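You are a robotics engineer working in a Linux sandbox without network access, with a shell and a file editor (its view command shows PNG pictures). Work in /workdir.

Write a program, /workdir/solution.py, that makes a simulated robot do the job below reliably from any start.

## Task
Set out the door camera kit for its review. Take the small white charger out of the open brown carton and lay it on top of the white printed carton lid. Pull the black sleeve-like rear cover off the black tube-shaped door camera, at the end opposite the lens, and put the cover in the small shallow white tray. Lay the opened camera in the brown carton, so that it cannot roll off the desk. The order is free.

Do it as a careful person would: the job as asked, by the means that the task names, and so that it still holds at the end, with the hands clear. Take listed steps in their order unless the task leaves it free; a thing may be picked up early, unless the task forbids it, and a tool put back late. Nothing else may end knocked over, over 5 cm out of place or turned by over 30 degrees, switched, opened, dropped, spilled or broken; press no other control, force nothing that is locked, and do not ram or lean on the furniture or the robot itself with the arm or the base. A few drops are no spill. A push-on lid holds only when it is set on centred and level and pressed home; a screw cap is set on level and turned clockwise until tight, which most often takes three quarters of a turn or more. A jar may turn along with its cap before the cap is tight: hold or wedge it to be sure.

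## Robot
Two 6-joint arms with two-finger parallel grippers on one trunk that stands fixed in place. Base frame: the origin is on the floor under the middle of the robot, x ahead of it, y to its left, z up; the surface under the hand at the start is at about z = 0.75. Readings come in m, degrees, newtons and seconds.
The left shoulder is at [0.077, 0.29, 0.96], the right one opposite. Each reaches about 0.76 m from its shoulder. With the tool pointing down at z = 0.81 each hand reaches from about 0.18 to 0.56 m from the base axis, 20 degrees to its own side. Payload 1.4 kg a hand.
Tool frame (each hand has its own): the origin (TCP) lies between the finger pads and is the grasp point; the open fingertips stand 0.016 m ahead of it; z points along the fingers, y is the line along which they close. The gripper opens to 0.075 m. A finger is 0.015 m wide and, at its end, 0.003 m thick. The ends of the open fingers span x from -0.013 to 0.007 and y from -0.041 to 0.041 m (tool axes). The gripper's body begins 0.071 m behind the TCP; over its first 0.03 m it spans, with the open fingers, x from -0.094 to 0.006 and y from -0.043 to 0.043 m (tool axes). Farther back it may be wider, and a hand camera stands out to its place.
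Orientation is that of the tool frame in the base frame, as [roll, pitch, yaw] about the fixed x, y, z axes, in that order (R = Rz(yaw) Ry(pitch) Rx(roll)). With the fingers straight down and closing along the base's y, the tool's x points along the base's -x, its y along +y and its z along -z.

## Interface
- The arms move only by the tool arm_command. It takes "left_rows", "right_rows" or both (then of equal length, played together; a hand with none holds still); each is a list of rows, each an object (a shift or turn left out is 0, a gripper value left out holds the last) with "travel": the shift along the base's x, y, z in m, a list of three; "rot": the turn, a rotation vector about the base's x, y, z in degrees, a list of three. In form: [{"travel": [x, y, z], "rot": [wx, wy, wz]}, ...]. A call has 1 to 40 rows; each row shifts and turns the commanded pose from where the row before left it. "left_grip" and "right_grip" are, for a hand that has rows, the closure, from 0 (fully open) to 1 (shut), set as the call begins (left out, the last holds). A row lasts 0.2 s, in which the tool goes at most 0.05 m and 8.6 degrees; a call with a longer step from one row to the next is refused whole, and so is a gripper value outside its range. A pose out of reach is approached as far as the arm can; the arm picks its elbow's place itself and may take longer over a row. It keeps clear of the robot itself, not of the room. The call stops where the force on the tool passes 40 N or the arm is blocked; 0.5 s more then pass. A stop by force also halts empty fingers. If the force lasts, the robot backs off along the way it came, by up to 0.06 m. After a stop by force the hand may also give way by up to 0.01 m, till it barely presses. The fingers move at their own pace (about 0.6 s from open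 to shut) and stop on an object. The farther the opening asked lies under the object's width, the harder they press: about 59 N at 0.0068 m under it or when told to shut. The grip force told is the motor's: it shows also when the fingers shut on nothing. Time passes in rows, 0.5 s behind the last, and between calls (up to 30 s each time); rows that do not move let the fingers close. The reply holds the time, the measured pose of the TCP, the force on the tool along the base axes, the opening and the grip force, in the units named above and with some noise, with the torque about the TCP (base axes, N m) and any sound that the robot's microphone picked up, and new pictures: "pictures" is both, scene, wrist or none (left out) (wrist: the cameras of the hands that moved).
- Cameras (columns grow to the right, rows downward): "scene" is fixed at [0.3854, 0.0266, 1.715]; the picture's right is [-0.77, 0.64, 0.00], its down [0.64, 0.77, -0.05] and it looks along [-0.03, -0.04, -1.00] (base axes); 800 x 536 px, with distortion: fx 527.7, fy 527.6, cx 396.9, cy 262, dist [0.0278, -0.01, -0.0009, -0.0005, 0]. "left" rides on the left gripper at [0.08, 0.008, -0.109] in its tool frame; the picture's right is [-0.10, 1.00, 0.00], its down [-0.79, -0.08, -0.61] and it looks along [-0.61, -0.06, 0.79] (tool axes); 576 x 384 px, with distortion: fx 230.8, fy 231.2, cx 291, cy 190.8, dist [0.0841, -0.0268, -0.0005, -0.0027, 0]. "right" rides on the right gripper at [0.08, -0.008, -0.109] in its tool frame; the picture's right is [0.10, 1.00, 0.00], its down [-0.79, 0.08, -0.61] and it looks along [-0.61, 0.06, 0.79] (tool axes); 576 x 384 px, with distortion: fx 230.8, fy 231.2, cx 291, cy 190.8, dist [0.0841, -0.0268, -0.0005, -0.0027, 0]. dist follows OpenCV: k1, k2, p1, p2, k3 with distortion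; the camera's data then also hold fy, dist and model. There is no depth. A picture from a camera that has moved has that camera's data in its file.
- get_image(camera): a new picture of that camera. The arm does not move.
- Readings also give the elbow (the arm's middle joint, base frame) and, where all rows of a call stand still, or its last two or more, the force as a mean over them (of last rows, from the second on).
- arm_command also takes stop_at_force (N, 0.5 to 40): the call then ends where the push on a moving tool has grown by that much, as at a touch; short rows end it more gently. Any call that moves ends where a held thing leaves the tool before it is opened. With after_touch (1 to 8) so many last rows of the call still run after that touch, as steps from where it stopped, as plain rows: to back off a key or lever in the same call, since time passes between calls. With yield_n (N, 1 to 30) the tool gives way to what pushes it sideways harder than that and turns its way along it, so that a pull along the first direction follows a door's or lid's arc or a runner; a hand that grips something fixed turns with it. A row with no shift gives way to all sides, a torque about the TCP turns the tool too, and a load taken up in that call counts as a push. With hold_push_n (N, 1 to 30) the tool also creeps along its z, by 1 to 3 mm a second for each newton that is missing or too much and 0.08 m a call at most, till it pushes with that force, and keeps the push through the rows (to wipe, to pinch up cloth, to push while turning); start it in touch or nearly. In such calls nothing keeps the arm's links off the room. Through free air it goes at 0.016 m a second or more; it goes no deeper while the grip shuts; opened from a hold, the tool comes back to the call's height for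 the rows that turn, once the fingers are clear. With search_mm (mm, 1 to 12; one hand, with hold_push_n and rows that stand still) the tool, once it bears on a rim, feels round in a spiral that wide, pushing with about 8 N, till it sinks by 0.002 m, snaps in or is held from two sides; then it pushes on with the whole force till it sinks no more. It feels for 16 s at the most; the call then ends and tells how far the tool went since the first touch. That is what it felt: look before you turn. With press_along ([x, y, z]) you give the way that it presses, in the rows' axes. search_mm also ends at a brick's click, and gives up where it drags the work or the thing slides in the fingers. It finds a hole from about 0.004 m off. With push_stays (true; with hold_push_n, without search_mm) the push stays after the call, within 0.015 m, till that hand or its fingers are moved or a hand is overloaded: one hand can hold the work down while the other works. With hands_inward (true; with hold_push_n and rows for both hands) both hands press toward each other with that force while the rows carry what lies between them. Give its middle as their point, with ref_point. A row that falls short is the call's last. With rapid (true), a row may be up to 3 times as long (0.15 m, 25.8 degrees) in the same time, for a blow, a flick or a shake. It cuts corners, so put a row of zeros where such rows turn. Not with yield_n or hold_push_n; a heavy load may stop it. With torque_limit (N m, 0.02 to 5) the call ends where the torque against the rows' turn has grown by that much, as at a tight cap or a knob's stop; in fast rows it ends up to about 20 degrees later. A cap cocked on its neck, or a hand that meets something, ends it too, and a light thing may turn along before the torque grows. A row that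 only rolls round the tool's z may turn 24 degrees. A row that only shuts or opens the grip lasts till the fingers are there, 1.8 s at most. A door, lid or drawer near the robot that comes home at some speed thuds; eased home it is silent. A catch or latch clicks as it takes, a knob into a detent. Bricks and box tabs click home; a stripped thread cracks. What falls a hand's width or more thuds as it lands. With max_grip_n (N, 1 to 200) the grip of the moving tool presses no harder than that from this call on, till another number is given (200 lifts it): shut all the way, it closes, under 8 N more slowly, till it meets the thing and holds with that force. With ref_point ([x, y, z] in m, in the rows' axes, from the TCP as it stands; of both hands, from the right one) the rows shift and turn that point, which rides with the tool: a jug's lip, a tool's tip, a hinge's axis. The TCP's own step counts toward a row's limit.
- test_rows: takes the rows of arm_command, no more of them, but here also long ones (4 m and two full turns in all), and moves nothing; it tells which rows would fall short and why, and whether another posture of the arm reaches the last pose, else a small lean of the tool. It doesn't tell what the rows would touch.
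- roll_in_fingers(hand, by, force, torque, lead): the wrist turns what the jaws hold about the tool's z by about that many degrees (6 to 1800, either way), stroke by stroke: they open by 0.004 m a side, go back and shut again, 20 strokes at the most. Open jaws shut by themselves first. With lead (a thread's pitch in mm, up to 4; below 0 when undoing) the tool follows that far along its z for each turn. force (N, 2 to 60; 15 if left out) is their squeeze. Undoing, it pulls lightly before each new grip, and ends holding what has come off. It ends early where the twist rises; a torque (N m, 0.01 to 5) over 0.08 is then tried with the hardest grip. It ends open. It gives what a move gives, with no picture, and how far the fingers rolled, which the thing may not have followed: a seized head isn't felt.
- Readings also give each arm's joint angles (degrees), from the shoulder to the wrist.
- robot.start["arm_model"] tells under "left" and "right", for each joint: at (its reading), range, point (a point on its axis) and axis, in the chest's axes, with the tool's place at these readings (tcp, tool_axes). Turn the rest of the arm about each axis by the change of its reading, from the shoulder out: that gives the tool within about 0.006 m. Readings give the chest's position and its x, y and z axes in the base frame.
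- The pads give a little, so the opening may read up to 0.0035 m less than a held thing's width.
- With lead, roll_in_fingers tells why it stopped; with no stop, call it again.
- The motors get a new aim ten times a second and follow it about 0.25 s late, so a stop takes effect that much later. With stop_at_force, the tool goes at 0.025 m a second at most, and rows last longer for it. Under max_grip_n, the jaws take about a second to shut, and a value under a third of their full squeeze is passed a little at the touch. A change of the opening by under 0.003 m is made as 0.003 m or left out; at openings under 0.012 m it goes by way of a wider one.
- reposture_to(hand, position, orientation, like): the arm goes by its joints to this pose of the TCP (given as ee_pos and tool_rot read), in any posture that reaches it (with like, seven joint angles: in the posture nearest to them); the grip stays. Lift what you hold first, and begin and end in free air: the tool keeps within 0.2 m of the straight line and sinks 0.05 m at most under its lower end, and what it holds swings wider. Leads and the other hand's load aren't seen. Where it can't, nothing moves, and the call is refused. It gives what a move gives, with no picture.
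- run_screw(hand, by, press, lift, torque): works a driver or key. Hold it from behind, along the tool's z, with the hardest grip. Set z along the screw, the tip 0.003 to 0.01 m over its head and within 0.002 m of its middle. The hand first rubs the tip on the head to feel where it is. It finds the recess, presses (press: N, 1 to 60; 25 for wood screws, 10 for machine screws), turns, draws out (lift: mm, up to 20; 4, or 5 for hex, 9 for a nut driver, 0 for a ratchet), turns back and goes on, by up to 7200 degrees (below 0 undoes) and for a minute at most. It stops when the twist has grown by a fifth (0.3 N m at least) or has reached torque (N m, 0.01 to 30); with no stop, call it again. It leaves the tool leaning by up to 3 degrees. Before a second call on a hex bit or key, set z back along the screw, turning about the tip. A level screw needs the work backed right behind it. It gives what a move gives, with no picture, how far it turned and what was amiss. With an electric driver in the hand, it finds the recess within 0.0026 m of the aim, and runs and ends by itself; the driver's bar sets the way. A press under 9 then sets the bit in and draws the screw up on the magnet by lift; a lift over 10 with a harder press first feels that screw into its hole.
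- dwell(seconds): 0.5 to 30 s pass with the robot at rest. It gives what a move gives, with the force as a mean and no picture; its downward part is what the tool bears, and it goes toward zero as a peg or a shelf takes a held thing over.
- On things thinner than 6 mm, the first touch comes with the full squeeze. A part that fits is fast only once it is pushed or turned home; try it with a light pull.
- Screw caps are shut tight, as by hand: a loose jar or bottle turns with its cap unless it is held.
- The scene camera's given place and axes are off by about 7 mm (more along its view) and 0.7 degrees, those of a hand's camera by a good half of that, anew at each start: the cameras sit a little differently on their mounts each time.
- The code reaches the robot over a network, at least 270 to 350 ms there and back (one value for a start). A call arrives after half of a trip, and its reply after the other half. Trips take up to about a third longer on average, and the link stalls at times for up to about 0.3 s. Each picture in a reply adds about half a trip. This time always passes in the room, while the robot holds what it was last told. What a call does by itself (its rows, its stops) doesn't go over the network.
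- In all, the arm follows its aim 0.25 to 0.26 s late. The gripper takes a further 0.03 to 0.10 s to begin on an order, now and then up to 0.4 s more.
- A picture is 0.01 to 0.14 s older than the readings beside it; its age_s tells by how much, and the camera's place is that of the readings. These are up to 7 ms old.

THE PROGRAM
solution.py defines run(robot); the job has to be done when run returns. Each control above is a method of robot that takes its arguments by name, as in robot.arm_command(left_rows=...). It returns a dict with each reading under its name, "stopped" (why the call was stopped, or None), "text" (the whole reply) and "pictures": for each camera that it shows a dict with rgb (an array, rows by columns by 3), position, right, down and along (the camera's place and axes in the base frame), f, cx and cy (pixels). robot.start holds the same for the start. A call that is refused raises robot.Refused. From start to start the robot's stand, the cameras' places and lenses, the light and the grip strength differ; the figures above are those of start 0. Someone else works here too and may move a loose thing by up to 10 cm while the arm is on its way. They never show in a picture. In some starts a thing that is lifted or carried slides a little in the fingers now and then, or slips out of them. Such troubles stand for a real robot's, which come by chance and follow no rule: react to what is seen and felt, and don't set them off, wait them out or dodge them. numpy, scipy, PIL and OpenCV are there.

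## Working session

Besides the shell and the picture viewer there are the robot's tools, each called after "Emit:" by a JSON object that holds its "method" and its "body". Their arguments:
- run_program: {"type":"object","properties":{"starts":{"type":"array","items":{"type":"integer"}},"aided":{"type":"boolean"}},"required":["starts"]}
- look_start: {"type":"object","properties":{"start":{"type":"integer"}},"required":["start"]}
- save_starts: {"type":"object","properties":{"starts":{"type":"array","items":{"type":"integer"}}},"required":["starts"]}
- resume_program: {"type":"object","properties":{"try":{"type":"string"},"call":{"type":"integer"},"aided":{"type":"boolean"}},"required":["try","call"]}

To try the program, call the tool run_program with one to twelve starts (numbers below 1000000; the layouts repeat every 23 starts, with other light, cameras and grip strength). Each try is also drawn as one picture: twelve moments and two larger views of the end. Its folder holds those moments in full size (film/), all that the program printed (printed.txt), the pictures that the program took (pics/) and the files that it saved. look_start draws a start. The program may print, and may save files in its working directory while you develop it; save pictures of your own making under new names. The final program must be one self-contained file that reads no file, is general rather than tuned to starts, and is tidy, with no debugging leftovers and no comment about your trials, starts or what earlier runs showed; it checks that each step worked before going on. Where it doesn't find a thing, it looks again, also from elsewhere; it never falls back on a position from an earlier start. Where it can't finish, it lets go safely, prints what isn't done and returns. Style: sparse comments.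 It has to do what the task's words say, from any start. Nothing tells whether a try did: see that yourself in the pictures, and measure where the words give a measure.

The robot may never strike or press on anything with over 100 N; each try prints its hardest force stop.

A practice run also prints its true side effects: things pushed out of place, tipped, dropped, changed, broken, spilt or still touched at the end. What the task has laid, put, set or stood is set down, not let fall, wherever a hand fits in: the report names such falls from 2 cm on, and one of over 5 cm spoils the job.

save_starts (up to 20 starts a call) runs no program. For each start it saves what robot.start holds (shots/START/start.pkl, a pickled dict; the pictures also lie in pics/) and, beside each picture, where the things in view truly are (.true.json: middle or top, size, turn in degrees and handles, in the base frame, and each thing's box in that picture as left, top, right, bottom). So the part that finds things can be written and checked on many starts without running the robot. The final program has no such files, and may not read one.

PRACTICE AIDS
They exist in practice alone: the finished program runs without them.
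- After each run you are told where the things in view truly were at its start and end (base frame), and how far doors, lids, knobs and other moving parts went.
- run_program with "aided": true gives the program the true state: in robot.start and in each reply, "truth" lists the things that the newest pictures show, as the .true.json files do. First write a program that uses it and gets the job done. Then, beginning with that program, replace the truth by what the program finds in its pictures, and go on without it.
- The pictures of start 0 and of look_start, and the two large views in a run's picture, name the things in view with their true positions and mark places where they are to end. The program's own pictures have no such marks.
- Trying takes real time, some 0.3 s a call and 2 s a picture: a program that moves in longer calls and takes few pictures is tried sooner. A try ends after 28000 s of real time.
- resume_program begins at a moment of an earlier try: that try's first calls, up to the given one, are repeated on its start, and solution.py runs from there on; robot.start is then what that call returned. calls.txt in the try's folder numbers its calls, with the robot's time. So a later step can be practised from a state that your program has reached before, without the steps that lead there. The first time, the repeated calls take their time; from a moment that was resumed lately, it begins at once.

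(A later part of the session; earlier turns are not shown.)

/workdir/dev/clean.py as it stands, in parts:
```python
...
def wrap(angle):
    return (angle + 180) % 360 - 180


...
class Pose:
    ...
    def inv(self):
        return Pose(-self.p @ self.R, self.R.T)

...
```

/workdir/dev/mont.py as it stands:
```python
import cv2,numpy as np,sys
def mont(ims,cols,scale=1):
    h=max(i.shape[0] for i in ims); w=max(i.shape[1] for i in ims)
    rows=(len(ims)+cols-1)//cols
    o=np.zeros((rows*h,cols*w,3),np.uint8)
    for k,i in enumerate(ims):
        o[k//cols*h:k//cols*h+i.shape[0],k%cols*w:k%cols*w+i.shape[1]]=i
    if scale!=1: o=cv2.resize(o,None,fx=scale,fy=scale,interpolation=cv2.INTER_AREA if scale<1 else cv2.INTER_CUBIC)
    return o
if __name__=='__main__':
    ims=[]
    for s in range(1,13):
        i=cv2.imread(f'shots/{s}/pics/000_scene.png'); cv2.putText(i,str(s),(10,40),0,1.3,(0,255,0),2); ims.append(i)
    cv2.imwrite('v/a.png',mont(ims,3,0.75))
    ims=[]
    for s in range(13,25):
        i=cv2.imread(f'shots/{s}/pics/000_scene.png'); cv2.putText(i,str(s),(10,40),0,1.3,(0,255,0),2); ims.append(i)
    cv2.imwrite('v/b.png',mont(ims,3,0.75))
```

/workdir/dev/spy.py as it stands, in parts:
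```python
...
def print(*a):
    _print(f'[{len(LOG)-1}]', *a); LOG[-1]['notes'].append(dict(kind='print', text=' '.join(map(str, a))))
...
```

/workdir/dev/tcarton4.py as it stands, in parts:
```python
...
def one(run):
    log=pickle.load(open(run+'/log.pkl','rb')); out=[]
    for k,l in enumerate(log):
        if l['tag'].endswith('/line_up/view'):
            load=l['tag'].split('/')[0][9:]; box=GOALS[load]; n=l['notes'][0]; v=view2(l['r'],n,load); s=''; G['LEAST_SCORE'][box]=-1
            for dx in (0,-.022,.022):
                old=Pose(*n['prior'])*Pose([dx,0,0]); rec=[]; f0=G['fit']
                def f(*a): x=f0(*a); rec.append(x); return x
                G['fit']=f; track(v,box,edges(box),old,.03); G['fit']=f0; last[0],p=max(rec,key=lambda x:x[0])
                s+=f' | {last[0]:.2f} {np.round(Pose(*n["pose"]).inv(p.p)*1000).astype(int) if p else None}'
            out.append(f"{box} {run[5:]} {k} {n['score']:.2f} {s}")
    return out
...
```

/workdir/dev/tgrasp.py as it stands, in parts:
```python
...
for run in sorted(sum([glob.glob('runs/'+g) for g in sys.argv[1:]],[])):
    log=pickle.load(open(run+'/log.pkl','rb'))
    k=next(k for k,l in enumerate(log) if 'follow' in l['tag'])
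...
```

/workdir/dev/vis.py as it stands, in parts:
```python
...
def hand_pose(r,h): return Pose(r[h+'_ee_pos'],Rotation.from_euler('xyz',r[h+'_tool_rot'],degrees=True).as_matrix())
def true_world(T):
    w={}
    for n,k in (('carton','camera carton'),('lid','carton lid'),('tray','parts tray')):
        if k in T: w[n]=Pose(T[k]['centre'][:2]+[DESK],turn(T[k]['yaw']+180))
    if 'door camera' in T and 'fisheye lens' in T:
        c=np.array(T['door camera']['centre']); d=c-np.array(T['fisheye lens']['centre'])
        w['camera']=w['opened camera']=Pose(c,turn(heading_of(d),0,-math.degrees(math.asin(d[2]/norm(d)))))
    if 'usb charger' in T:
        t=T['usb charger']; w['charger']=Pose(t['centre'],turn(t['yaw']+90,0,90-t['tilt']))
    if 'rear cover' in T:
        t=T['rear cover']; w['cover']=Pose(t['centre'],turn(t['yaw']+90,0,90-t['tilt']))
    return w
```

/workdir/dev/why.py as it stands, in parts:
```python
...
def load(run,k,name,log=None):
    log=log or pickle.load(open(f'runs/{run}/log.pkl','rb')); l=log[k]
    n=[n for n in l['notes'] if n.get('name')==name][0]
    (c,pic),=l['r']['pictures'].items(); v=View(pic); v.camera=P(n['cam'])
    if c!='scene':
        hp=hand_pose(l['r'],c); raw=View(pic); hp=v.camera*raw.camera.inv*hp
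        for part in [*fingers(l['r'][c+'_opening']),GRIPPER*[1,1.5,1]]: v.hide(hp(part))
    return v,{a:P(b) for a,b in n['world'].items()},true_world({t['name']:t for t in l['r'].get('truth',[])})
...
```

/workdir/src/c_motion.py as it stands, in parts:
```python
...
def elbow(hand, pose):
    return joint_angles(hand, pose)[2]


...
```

View /workdir/v/a.png

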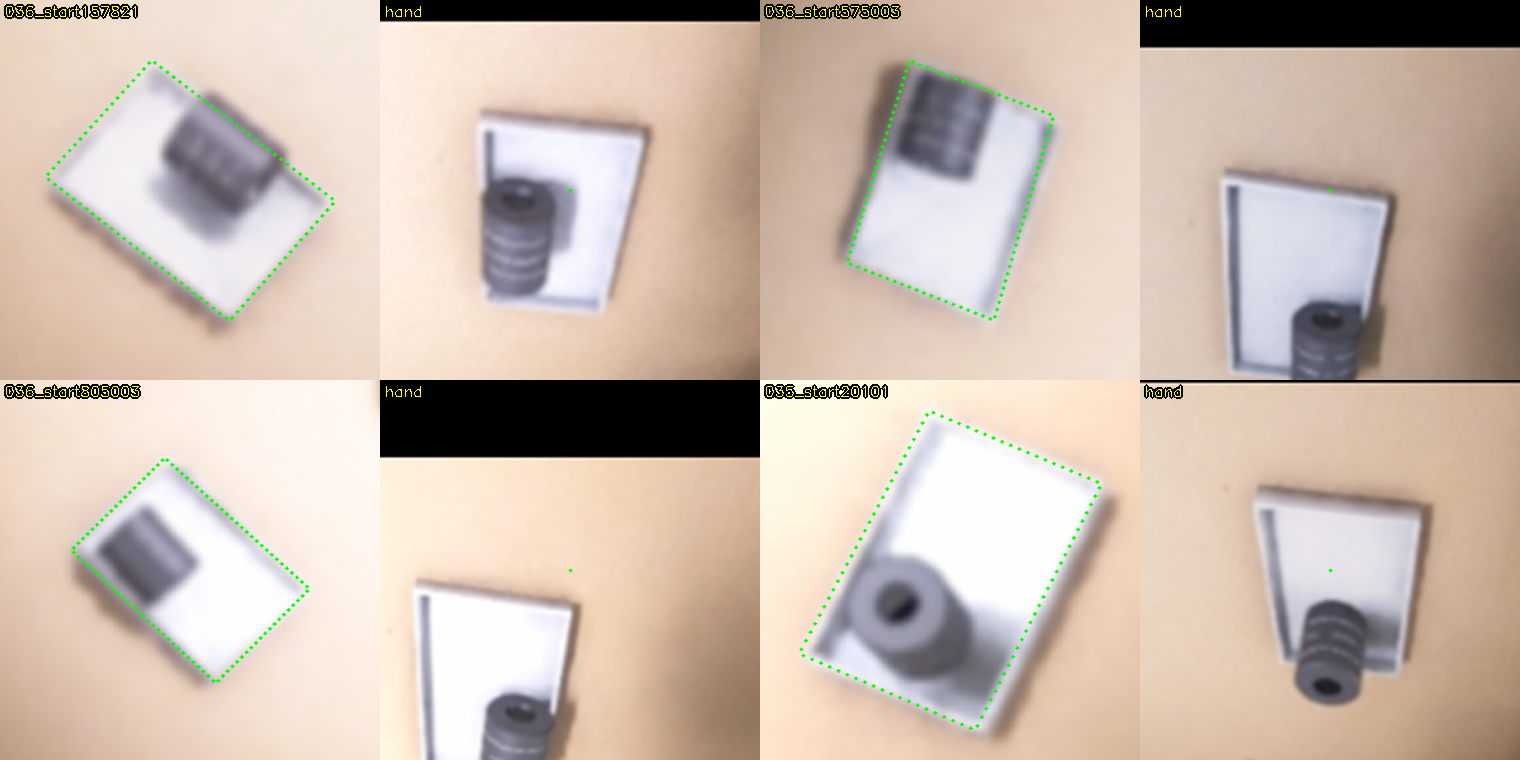

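```bash
cd /workdir; export OMP_NUM_THREADS=1; cat > /tmp/q.py <<'EOF'
import sys; sys.path.insert(0,'dev')
from vis import *
import pickle,glob
np.set_printoptions(precision=0,suppress=True,linewidth=200)
for run in sorted(glob.glob('runs/034_*')+glob.glob('runs/02[578]_*')):
    try: log=pickle.load(open(run+'/log.pkl','rb'))
    except Exception: continue
    T={}; s=''
    for k,l in enumerate(log):
        r=l['r']; T.update({t['name']:t for t in r.get('truth',[])})
        if 'rear cover' not in T or 'parts tray' not in T: continue
        w=true_world(T)
        if l['tag'].startswith('put_down:cover') and l['tag'].endswith('line_up/view') and not s:
            h=hand_pose(r,'right'); t=T['rear cover']
            s=f"held{h.inv(w['cover'].p)*1000} tilt{t['tilt']} over{w['tray'].inv(w['cover'].p)*1000}"
        if l['tag'].startswith('put_down:cover') and l['tag'].endswith('release'):
            h=hand_pose(r,'right'); hd,roll,dip=Rotation.from_matrix(h.R*[-1,1,-1]).as_euler('ZXY',degrees=True)
            s+=f" tcp{w['tray'].inv(h.p)*1000} h{wrap(hd-w['tray'].heading):.0f} t{-dip:.0f} r{roll:.0f} e{elbow('right',h):.0f}"
    if s: print(run[5:].replace('start',''),s,'end',w['tray'].inv(w['cover'].p)*1000)
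EOF
python3 /tmp/q.py
```

```text
025_60 held[-4. -3.  7.] tilt60 over[ 6.  1. 77.] tcp[ 8. -0. 25.] h1 t45 r-0 e77 end [ 7. -4. 17.]
025_61 held[ 1. -8.  8.] tilt66 over[-0. -4. 75.] tcp[ 9.  6. 27.] h-1 t44 r-0 e56 end [11.  1. 17.]
025_62 held[-6.  2.  6.] tilt51 over[ 3.  0. 77.] tcp[ 1. -2. 26.] h0 t45 r-0 e81 end [-2. -2. 17.]
025_63 held[-13.   4.  -6.] tilt70 over[-5. -1. 88.] tcp[-8. -1.  9.] h-3 t45 r-0 e63 end [-10.  -1.  17.]
025_64 held[-0. -2.  8.] tilt59 over[ 7.  0. 80.] tcp[ 6.  1. 30.] h-1 t45 r-0 e78 end [ 2.  1. 17.]
025_65 held[-8.  4. -0.] tilt65 over[ 1.  2. 83.] tcp[-0. -6. 16.] h3 t45 r-0 e58 end [-0. -4. 17.]
025_66 held[-22.   1.  12.] tilt62 over[19. -2. 81.] tcp[-3.  0. 16.] h-0 t44 r-0 e60 end [ 8. -4. 17.]
025_67 held[-8. -3.  5.] tilt65 over[ 3. -1. 83.] tcp[ 3.  3. 20.] h-2 t46 r-0 e59 end [ 7. -3. 17.]
027_12079 held[-9. -0. 16.] tilt54 over[19.  2. 76.] tcp[ 7. -1. 27.] h1 t45 r-0 e79 end [17. -4. 17.]
027_2069 held[-8. -4.  0.] tilt73 over[ 1. -1. 80.] tcp[ 3.  4. 18.] h1 t44 r-0 e57 end [ 7. 13. 17.]
027_6073 held[-7. -1.  6.] tilt56 over[ 3. -1. 81.] tcp[ 2.  4. 24.] h-2 t45 r-0 e82 end [-1.  9. 17.]
034_68 held[-5. -2.  1.] tilt64 over[-2.  1. 80.] tcp[ 1.  1. 21.] h2 t45 r-0 e59 end [ 1.  1. 17.]
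034_69 held[-0.  1.  5.] tilt50 over[ 0.  3. 77.] tcp[ 4. -1. 27.] h1 t45 r-1 e86 end [-7. -1. 17.]
034_70 held[-5. -2.  8.] tilt54 over[ 1. -1. 76.] tcp[ 2.  6. 25.] h-3 t45 r-0 e82 end [ 3.  8. 17.]
034_71 held[-8.  2.  0.] tilt66 over[ 1.  2. 80.] tcp[-0. -8. 14.] h4 t45 r-0 e55 end [ 3. -3. 17.]
034_72 held[ 9. -7. 21.] tilt60 over[16. -6. 73.] tcp[16.  8. 39.] h-1 t44 r-0 e83 end [17. -3. 17.]
034_73 held[ 1. -1. -1.] tilt52 over[-1.  2. 81.] tcp[ 8.  1. 25.] h1 t44 r-0 e77 end [-6. -3. 17.]
034_74 held[-11.   1.   6.] tilt62 over[ 4. -2. 82.] tcp[ 0. -2. 20.] h-2 t45 r-0 e61 end [ 5.  5. 17.]
034_75 held[-2. -1.  7.] tilt56 over[ 7.  1. 80.] tcp[ 7.  2. 27.] h1 t45 r-0 e78 end [ 1. -4. 17.]
```

```bash
cd /workdir; export OMP_NUM_THREADS=1; python3 dev/lv.py 034_start72 39 80 -v | grep -E "cover" | grep -v "opened" | sed 's/pull_cover\///; s/pd:cover\///' | cut -c1-130 | head -26; python3 - <<'EOF'
import sys; sys.path.insert(0,'dev')
import glob,cv2,numpy as np
from mont import mont
ims=[]
for s in ('034_start72','036_start575003','036_start805003','035_start20101','036_start552000','036_start690000'):
    f=sorted(glob.glob(f'runs/{s}/pics/*right.png'))[-2]
    im=cv2.imread(f)[40:320,150:430]; im=np.ascontiguousarray((255*(im/255.)**.6).astype(np.uint8)); cv2.putText(im,s[4:],(4,16),0,.55,(0,255,255),2); ims.append(im)
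cv2.imwrite('v/a.png',mont(ims,6))
EOF
```

```text
39 take_cover/travel  l[ 0.461 -0.037  0.854] lag[-2 -1  2] o21.9 F[-2  0  2]  
40 take_cover/settle  l[ 0.462 -0.036  0.853] lag[-3 -1  2] o21.9 F[-2  1  1]  
41 take_cover/travel  r[ 0.441 -0.145  0.874] lag[ 3 -2  6] o64.0 F[ 1 -1  2]  
42 take_cover/settle  r[ 0.439 -0.144  0.867] lag[ 3 -2  5] o64.0 F[4 0 2]  
43 take_cover/view  |camera 0.85 d[ -5 -23 16] h-11  
44 take_cover/settle  r[ 0.443 -0.101  0.858] lag[-1 -2  2] o64.0 F[-4 -2  2]  
45 take_cover/view  |camera 0.84 d[-14 -17 17] h5  
46 take_cover/settle  r[ 0.448 -0.083  0.861] lag[-1 -1  4] o64.0 F[-3 -2  1]  
47 take_cover/settle  r[ 0.45  -0.074  0.856] lag[-2 -1  3] o64.0 F[-4 -3  2]  
48 take_cover/grip  r[ 0.451 -0.074  0.857] lag[-1 -1  4] o29.8 F[-2  0  1]  
49 shift  r[ 0.434 -0.152  0.87 ] lag[ 2  1 -2] o29.8 F[ 4  1 -2]  pop
63 line_up/confirm/inspect:tray/stand_by  l[0.238 0.497 0.98 ] lag[-2 -3  0] o35.8 F[-2 -3 -2]  
64 line_up/confirm/inspect:tray/travel  r[ 0.565 -0.153  0.902] lag[-3 -1  1] o29.8 F[-12  -4  -4]  
65 line_up/confirm/inspect:tray/view  |tray 0.89 d[22 14 20] h-0  
66 line_up/travel  r[ 0.597 -0.124  0.853] lag[2 2 7] o29.8 F[4 1 2]  
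67 line_up/settle  r[ 0.592 -0.128  0.844] lag[0 1 5] o29.8 F[2 0 0]  
68 line_up/view  |tray 0.94 d[10 10 19] h-1  
69 lay/settle  r[ 0.595 -0.126  0.848] lag[-2 -1  3] o29.8 F[-2  0  1]  
70 lay/settle  r[ 0.599 -0.122  0.823] lag[0 0 6] o29.8 F[-3  0  1]  
71 lay/settle  r[ 0.599 -0.123  0.807] lag[1 1 8] o29.8 F[0 0 1]  
72 lay/settle  r[ 0.597 -0.124  0.793] lag[1 1 9] o29.8 F[0 0 2]  
73 lay/settle  r[ 0.599 -0.124  0.792] lag[ 3  1 14] o29.8 F[-4 -1  5]  
74 lay/release  r[ 0.598 -0.123  0.789] lag[ 2  2 11] o41.8 F[-3 -1  2]  
75 inspect:cover/travel  r[ 0.563 -0.135  0.906] lag[0 0 5] o41.8 F[-13  -5  -2]  
76 inspect:cover/view  |tray 0.73 d[20 14 19] h-1 |cover 0.88 d[21 24 18] h-0  
```

View /workdir/v/a.png

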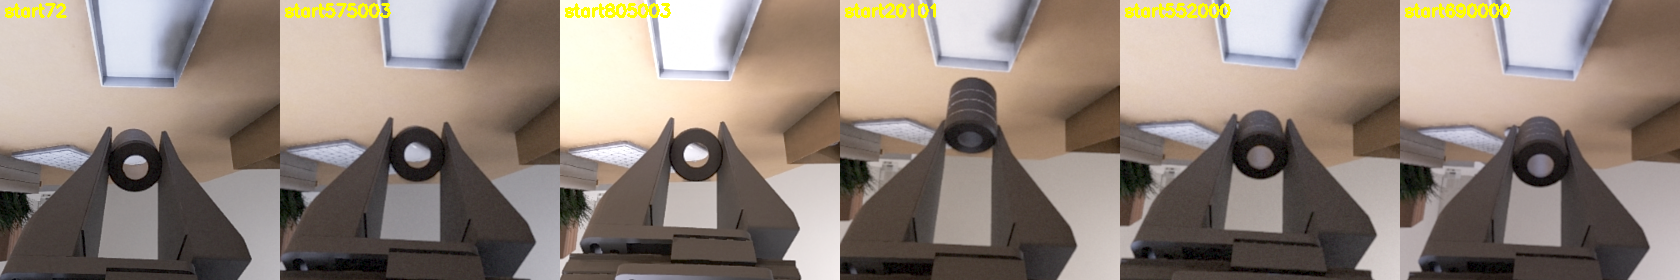

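```bash
cd /workdir && cmp solution.py dev/clean.py && echo same && wc -l solution.py && python3 -m py_compile solution.py && echo compiles && grep -nE "open\(|truth|pickle|imwrite|imread|\.save\(|np\.load|DEBUG|debug|trial|start [0-9]" solution.py; grep -n "^import\|^from" solution.py; ls -l --time-style=full-iso solution.py; ls -d --time-style=full-iso -l */03[56]_* 2>/dev/null | head -30
```

```text
same
1299 solution.py
compiles
2:import contextlib
3:import itertools
4:import math
6:import cv2
7:import numpy as np
8:from scipy.spatial.transform import Rotation
-rw-r--r-- 1 agent agent 63359 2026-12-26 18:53:28.257932585 +0000 solution.py
drwxr-xr-x 4 agent agent 4096 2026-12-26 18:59:00.301183747 +0000 runs/035_start108909
drwxr-xr-x 4 agent agent 4096 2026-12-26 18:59:02.669183640 +0000 runs/035_start20101
drwxr-xr-x 4 agent agent 4096 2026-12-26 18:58:16.129185730 +0000 runs/035_start220010
drwxr-xr-x 4 agent agent 4096 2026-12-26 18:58:31.477185041 +0000 runs/035_start31202
drwxr-xr-x 4 agent agent 4096 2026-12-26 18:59:03.101183621 +0000 runs/035_start331111
drwxr-xr-x 4 agent agent 4096 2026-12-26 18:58:18.401185628 +0000 runs/035_start42303
drwxr-xr-x 4 agent agent 4096 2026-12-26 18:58:43.117184518 +0000 runs/035_start442212
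drwxr-xr-x 4 agent agent 4096 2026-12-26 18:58:45.885184394 +0000 runs/035_start53404
drwxr-xr-x 4 agent agent 4096 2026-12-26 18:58:31.673185032 +0000 runs/035_start64505
drwxr-xr-x 4 agent agent 4096 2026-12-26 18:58:09.901186010 +0000 runs/035_start75606
drwxr-xr-x 4 agent agent 4096 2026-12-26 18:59:00.149183753 +0000 runs/035_start86707
drwxr-xr-x 4 agent agent 4096 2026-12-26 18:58:32.465184997 +0000 runs/035_start97808
drwxr-xr-x 4 agent agent 4096 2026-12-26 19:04:13.849169666 +0000 runs/036_start157821
drwxr-xr-x 4 agent agent 4096 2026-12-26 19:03:30.581171609 +0000 runs/036_start268922
drwxr-xr-x 4 agent agent 4096 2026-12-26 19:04:07.889169933 +0000 runs/036_start379023
drwxr-xr-x 4 agent agent 4096 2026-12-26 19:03:58.801170341 +0000 runs/036_start480124
drwxr-xr-x 4 agent agent 4096 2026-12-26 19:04:06.965169975 +0000 runs/036_start552000
drwxr-xr-x 4 agent agent 4096 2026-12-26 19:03:49.537170757 +0000 runs/036_start575003
drwxr-xr-x 4 agent agent 4096 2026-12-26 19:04:16.821169532 +0000 runs/036_start613417
drwxr-xr-x 4 agent agent 4096 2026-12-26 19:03:46.153170909 +0000 runs/036_start690000
drwxr-xr-x 4 agent agent 4096 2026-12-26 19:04:46.441168202 +0000 runs/036_start724518
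drwxr-xr-x 4 agent agent 4096 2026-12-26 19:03:43.133171045 +0000 runs/036_start805003
drwxr-xr-x 4 agent agent 4096 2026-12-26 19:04:46.209168212 +0000 runs/036_start835619
drwxr-xr-x 4 agent agent 4096 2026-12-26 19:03:34.665171425 +0000 runs/036_start946720
```

```bash
cd /workdir && grep -n "#" solution.py | head -80; grep -n "print(" solution.py
```

```text
21:# ---------------------------------------------------------------- geometry
86:# ---------------------------------------------------------------- the kit
104:# Boxes have their origin in the middle of the foot. The camera's x runs from the lens to the
105:# rear, the cover's from the open end to the shut one, the charger's from the socket to the pins.
128:# Sections of a finger in the tool frame: z, its least and greatest x, its thickness.
159:# ---------------------------------------------------------------- pictures
161:# How red, green and blue change, in proportion, from outside an edge to its inside;
162:# the fourth number tells how much the opposite change counts.
561:# ---------------------------------------------------------------- reach and room
571:# Ways for the open fingers to stand round a thing: spare opening, shift to one side, cost.
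729:        # A leaning thing tips back from its lower end when it is let go.
836:# ---------------------------------------------------------------- the arms
1001:# ---------------------------------------------------------------- the job
1023:    # ---- looking
1059:                    # Boxes stand level, so their seeming lean is that of the soft wrist.
1107:    # ---- handling
1146:            # The fingers go in clear of the rim, and only then up to the wall.
1086:                print(f"The {name} is nowhere to be seen.")
1191:            print(f"While pulling, {trouble}.")
1288:            print("Not done:", f"the {name} is not in or on the {GOALS[name]}." if name in GOALS else "the camera is not opened.")
1298:            print(f"Looking again: {trouble}.")
```

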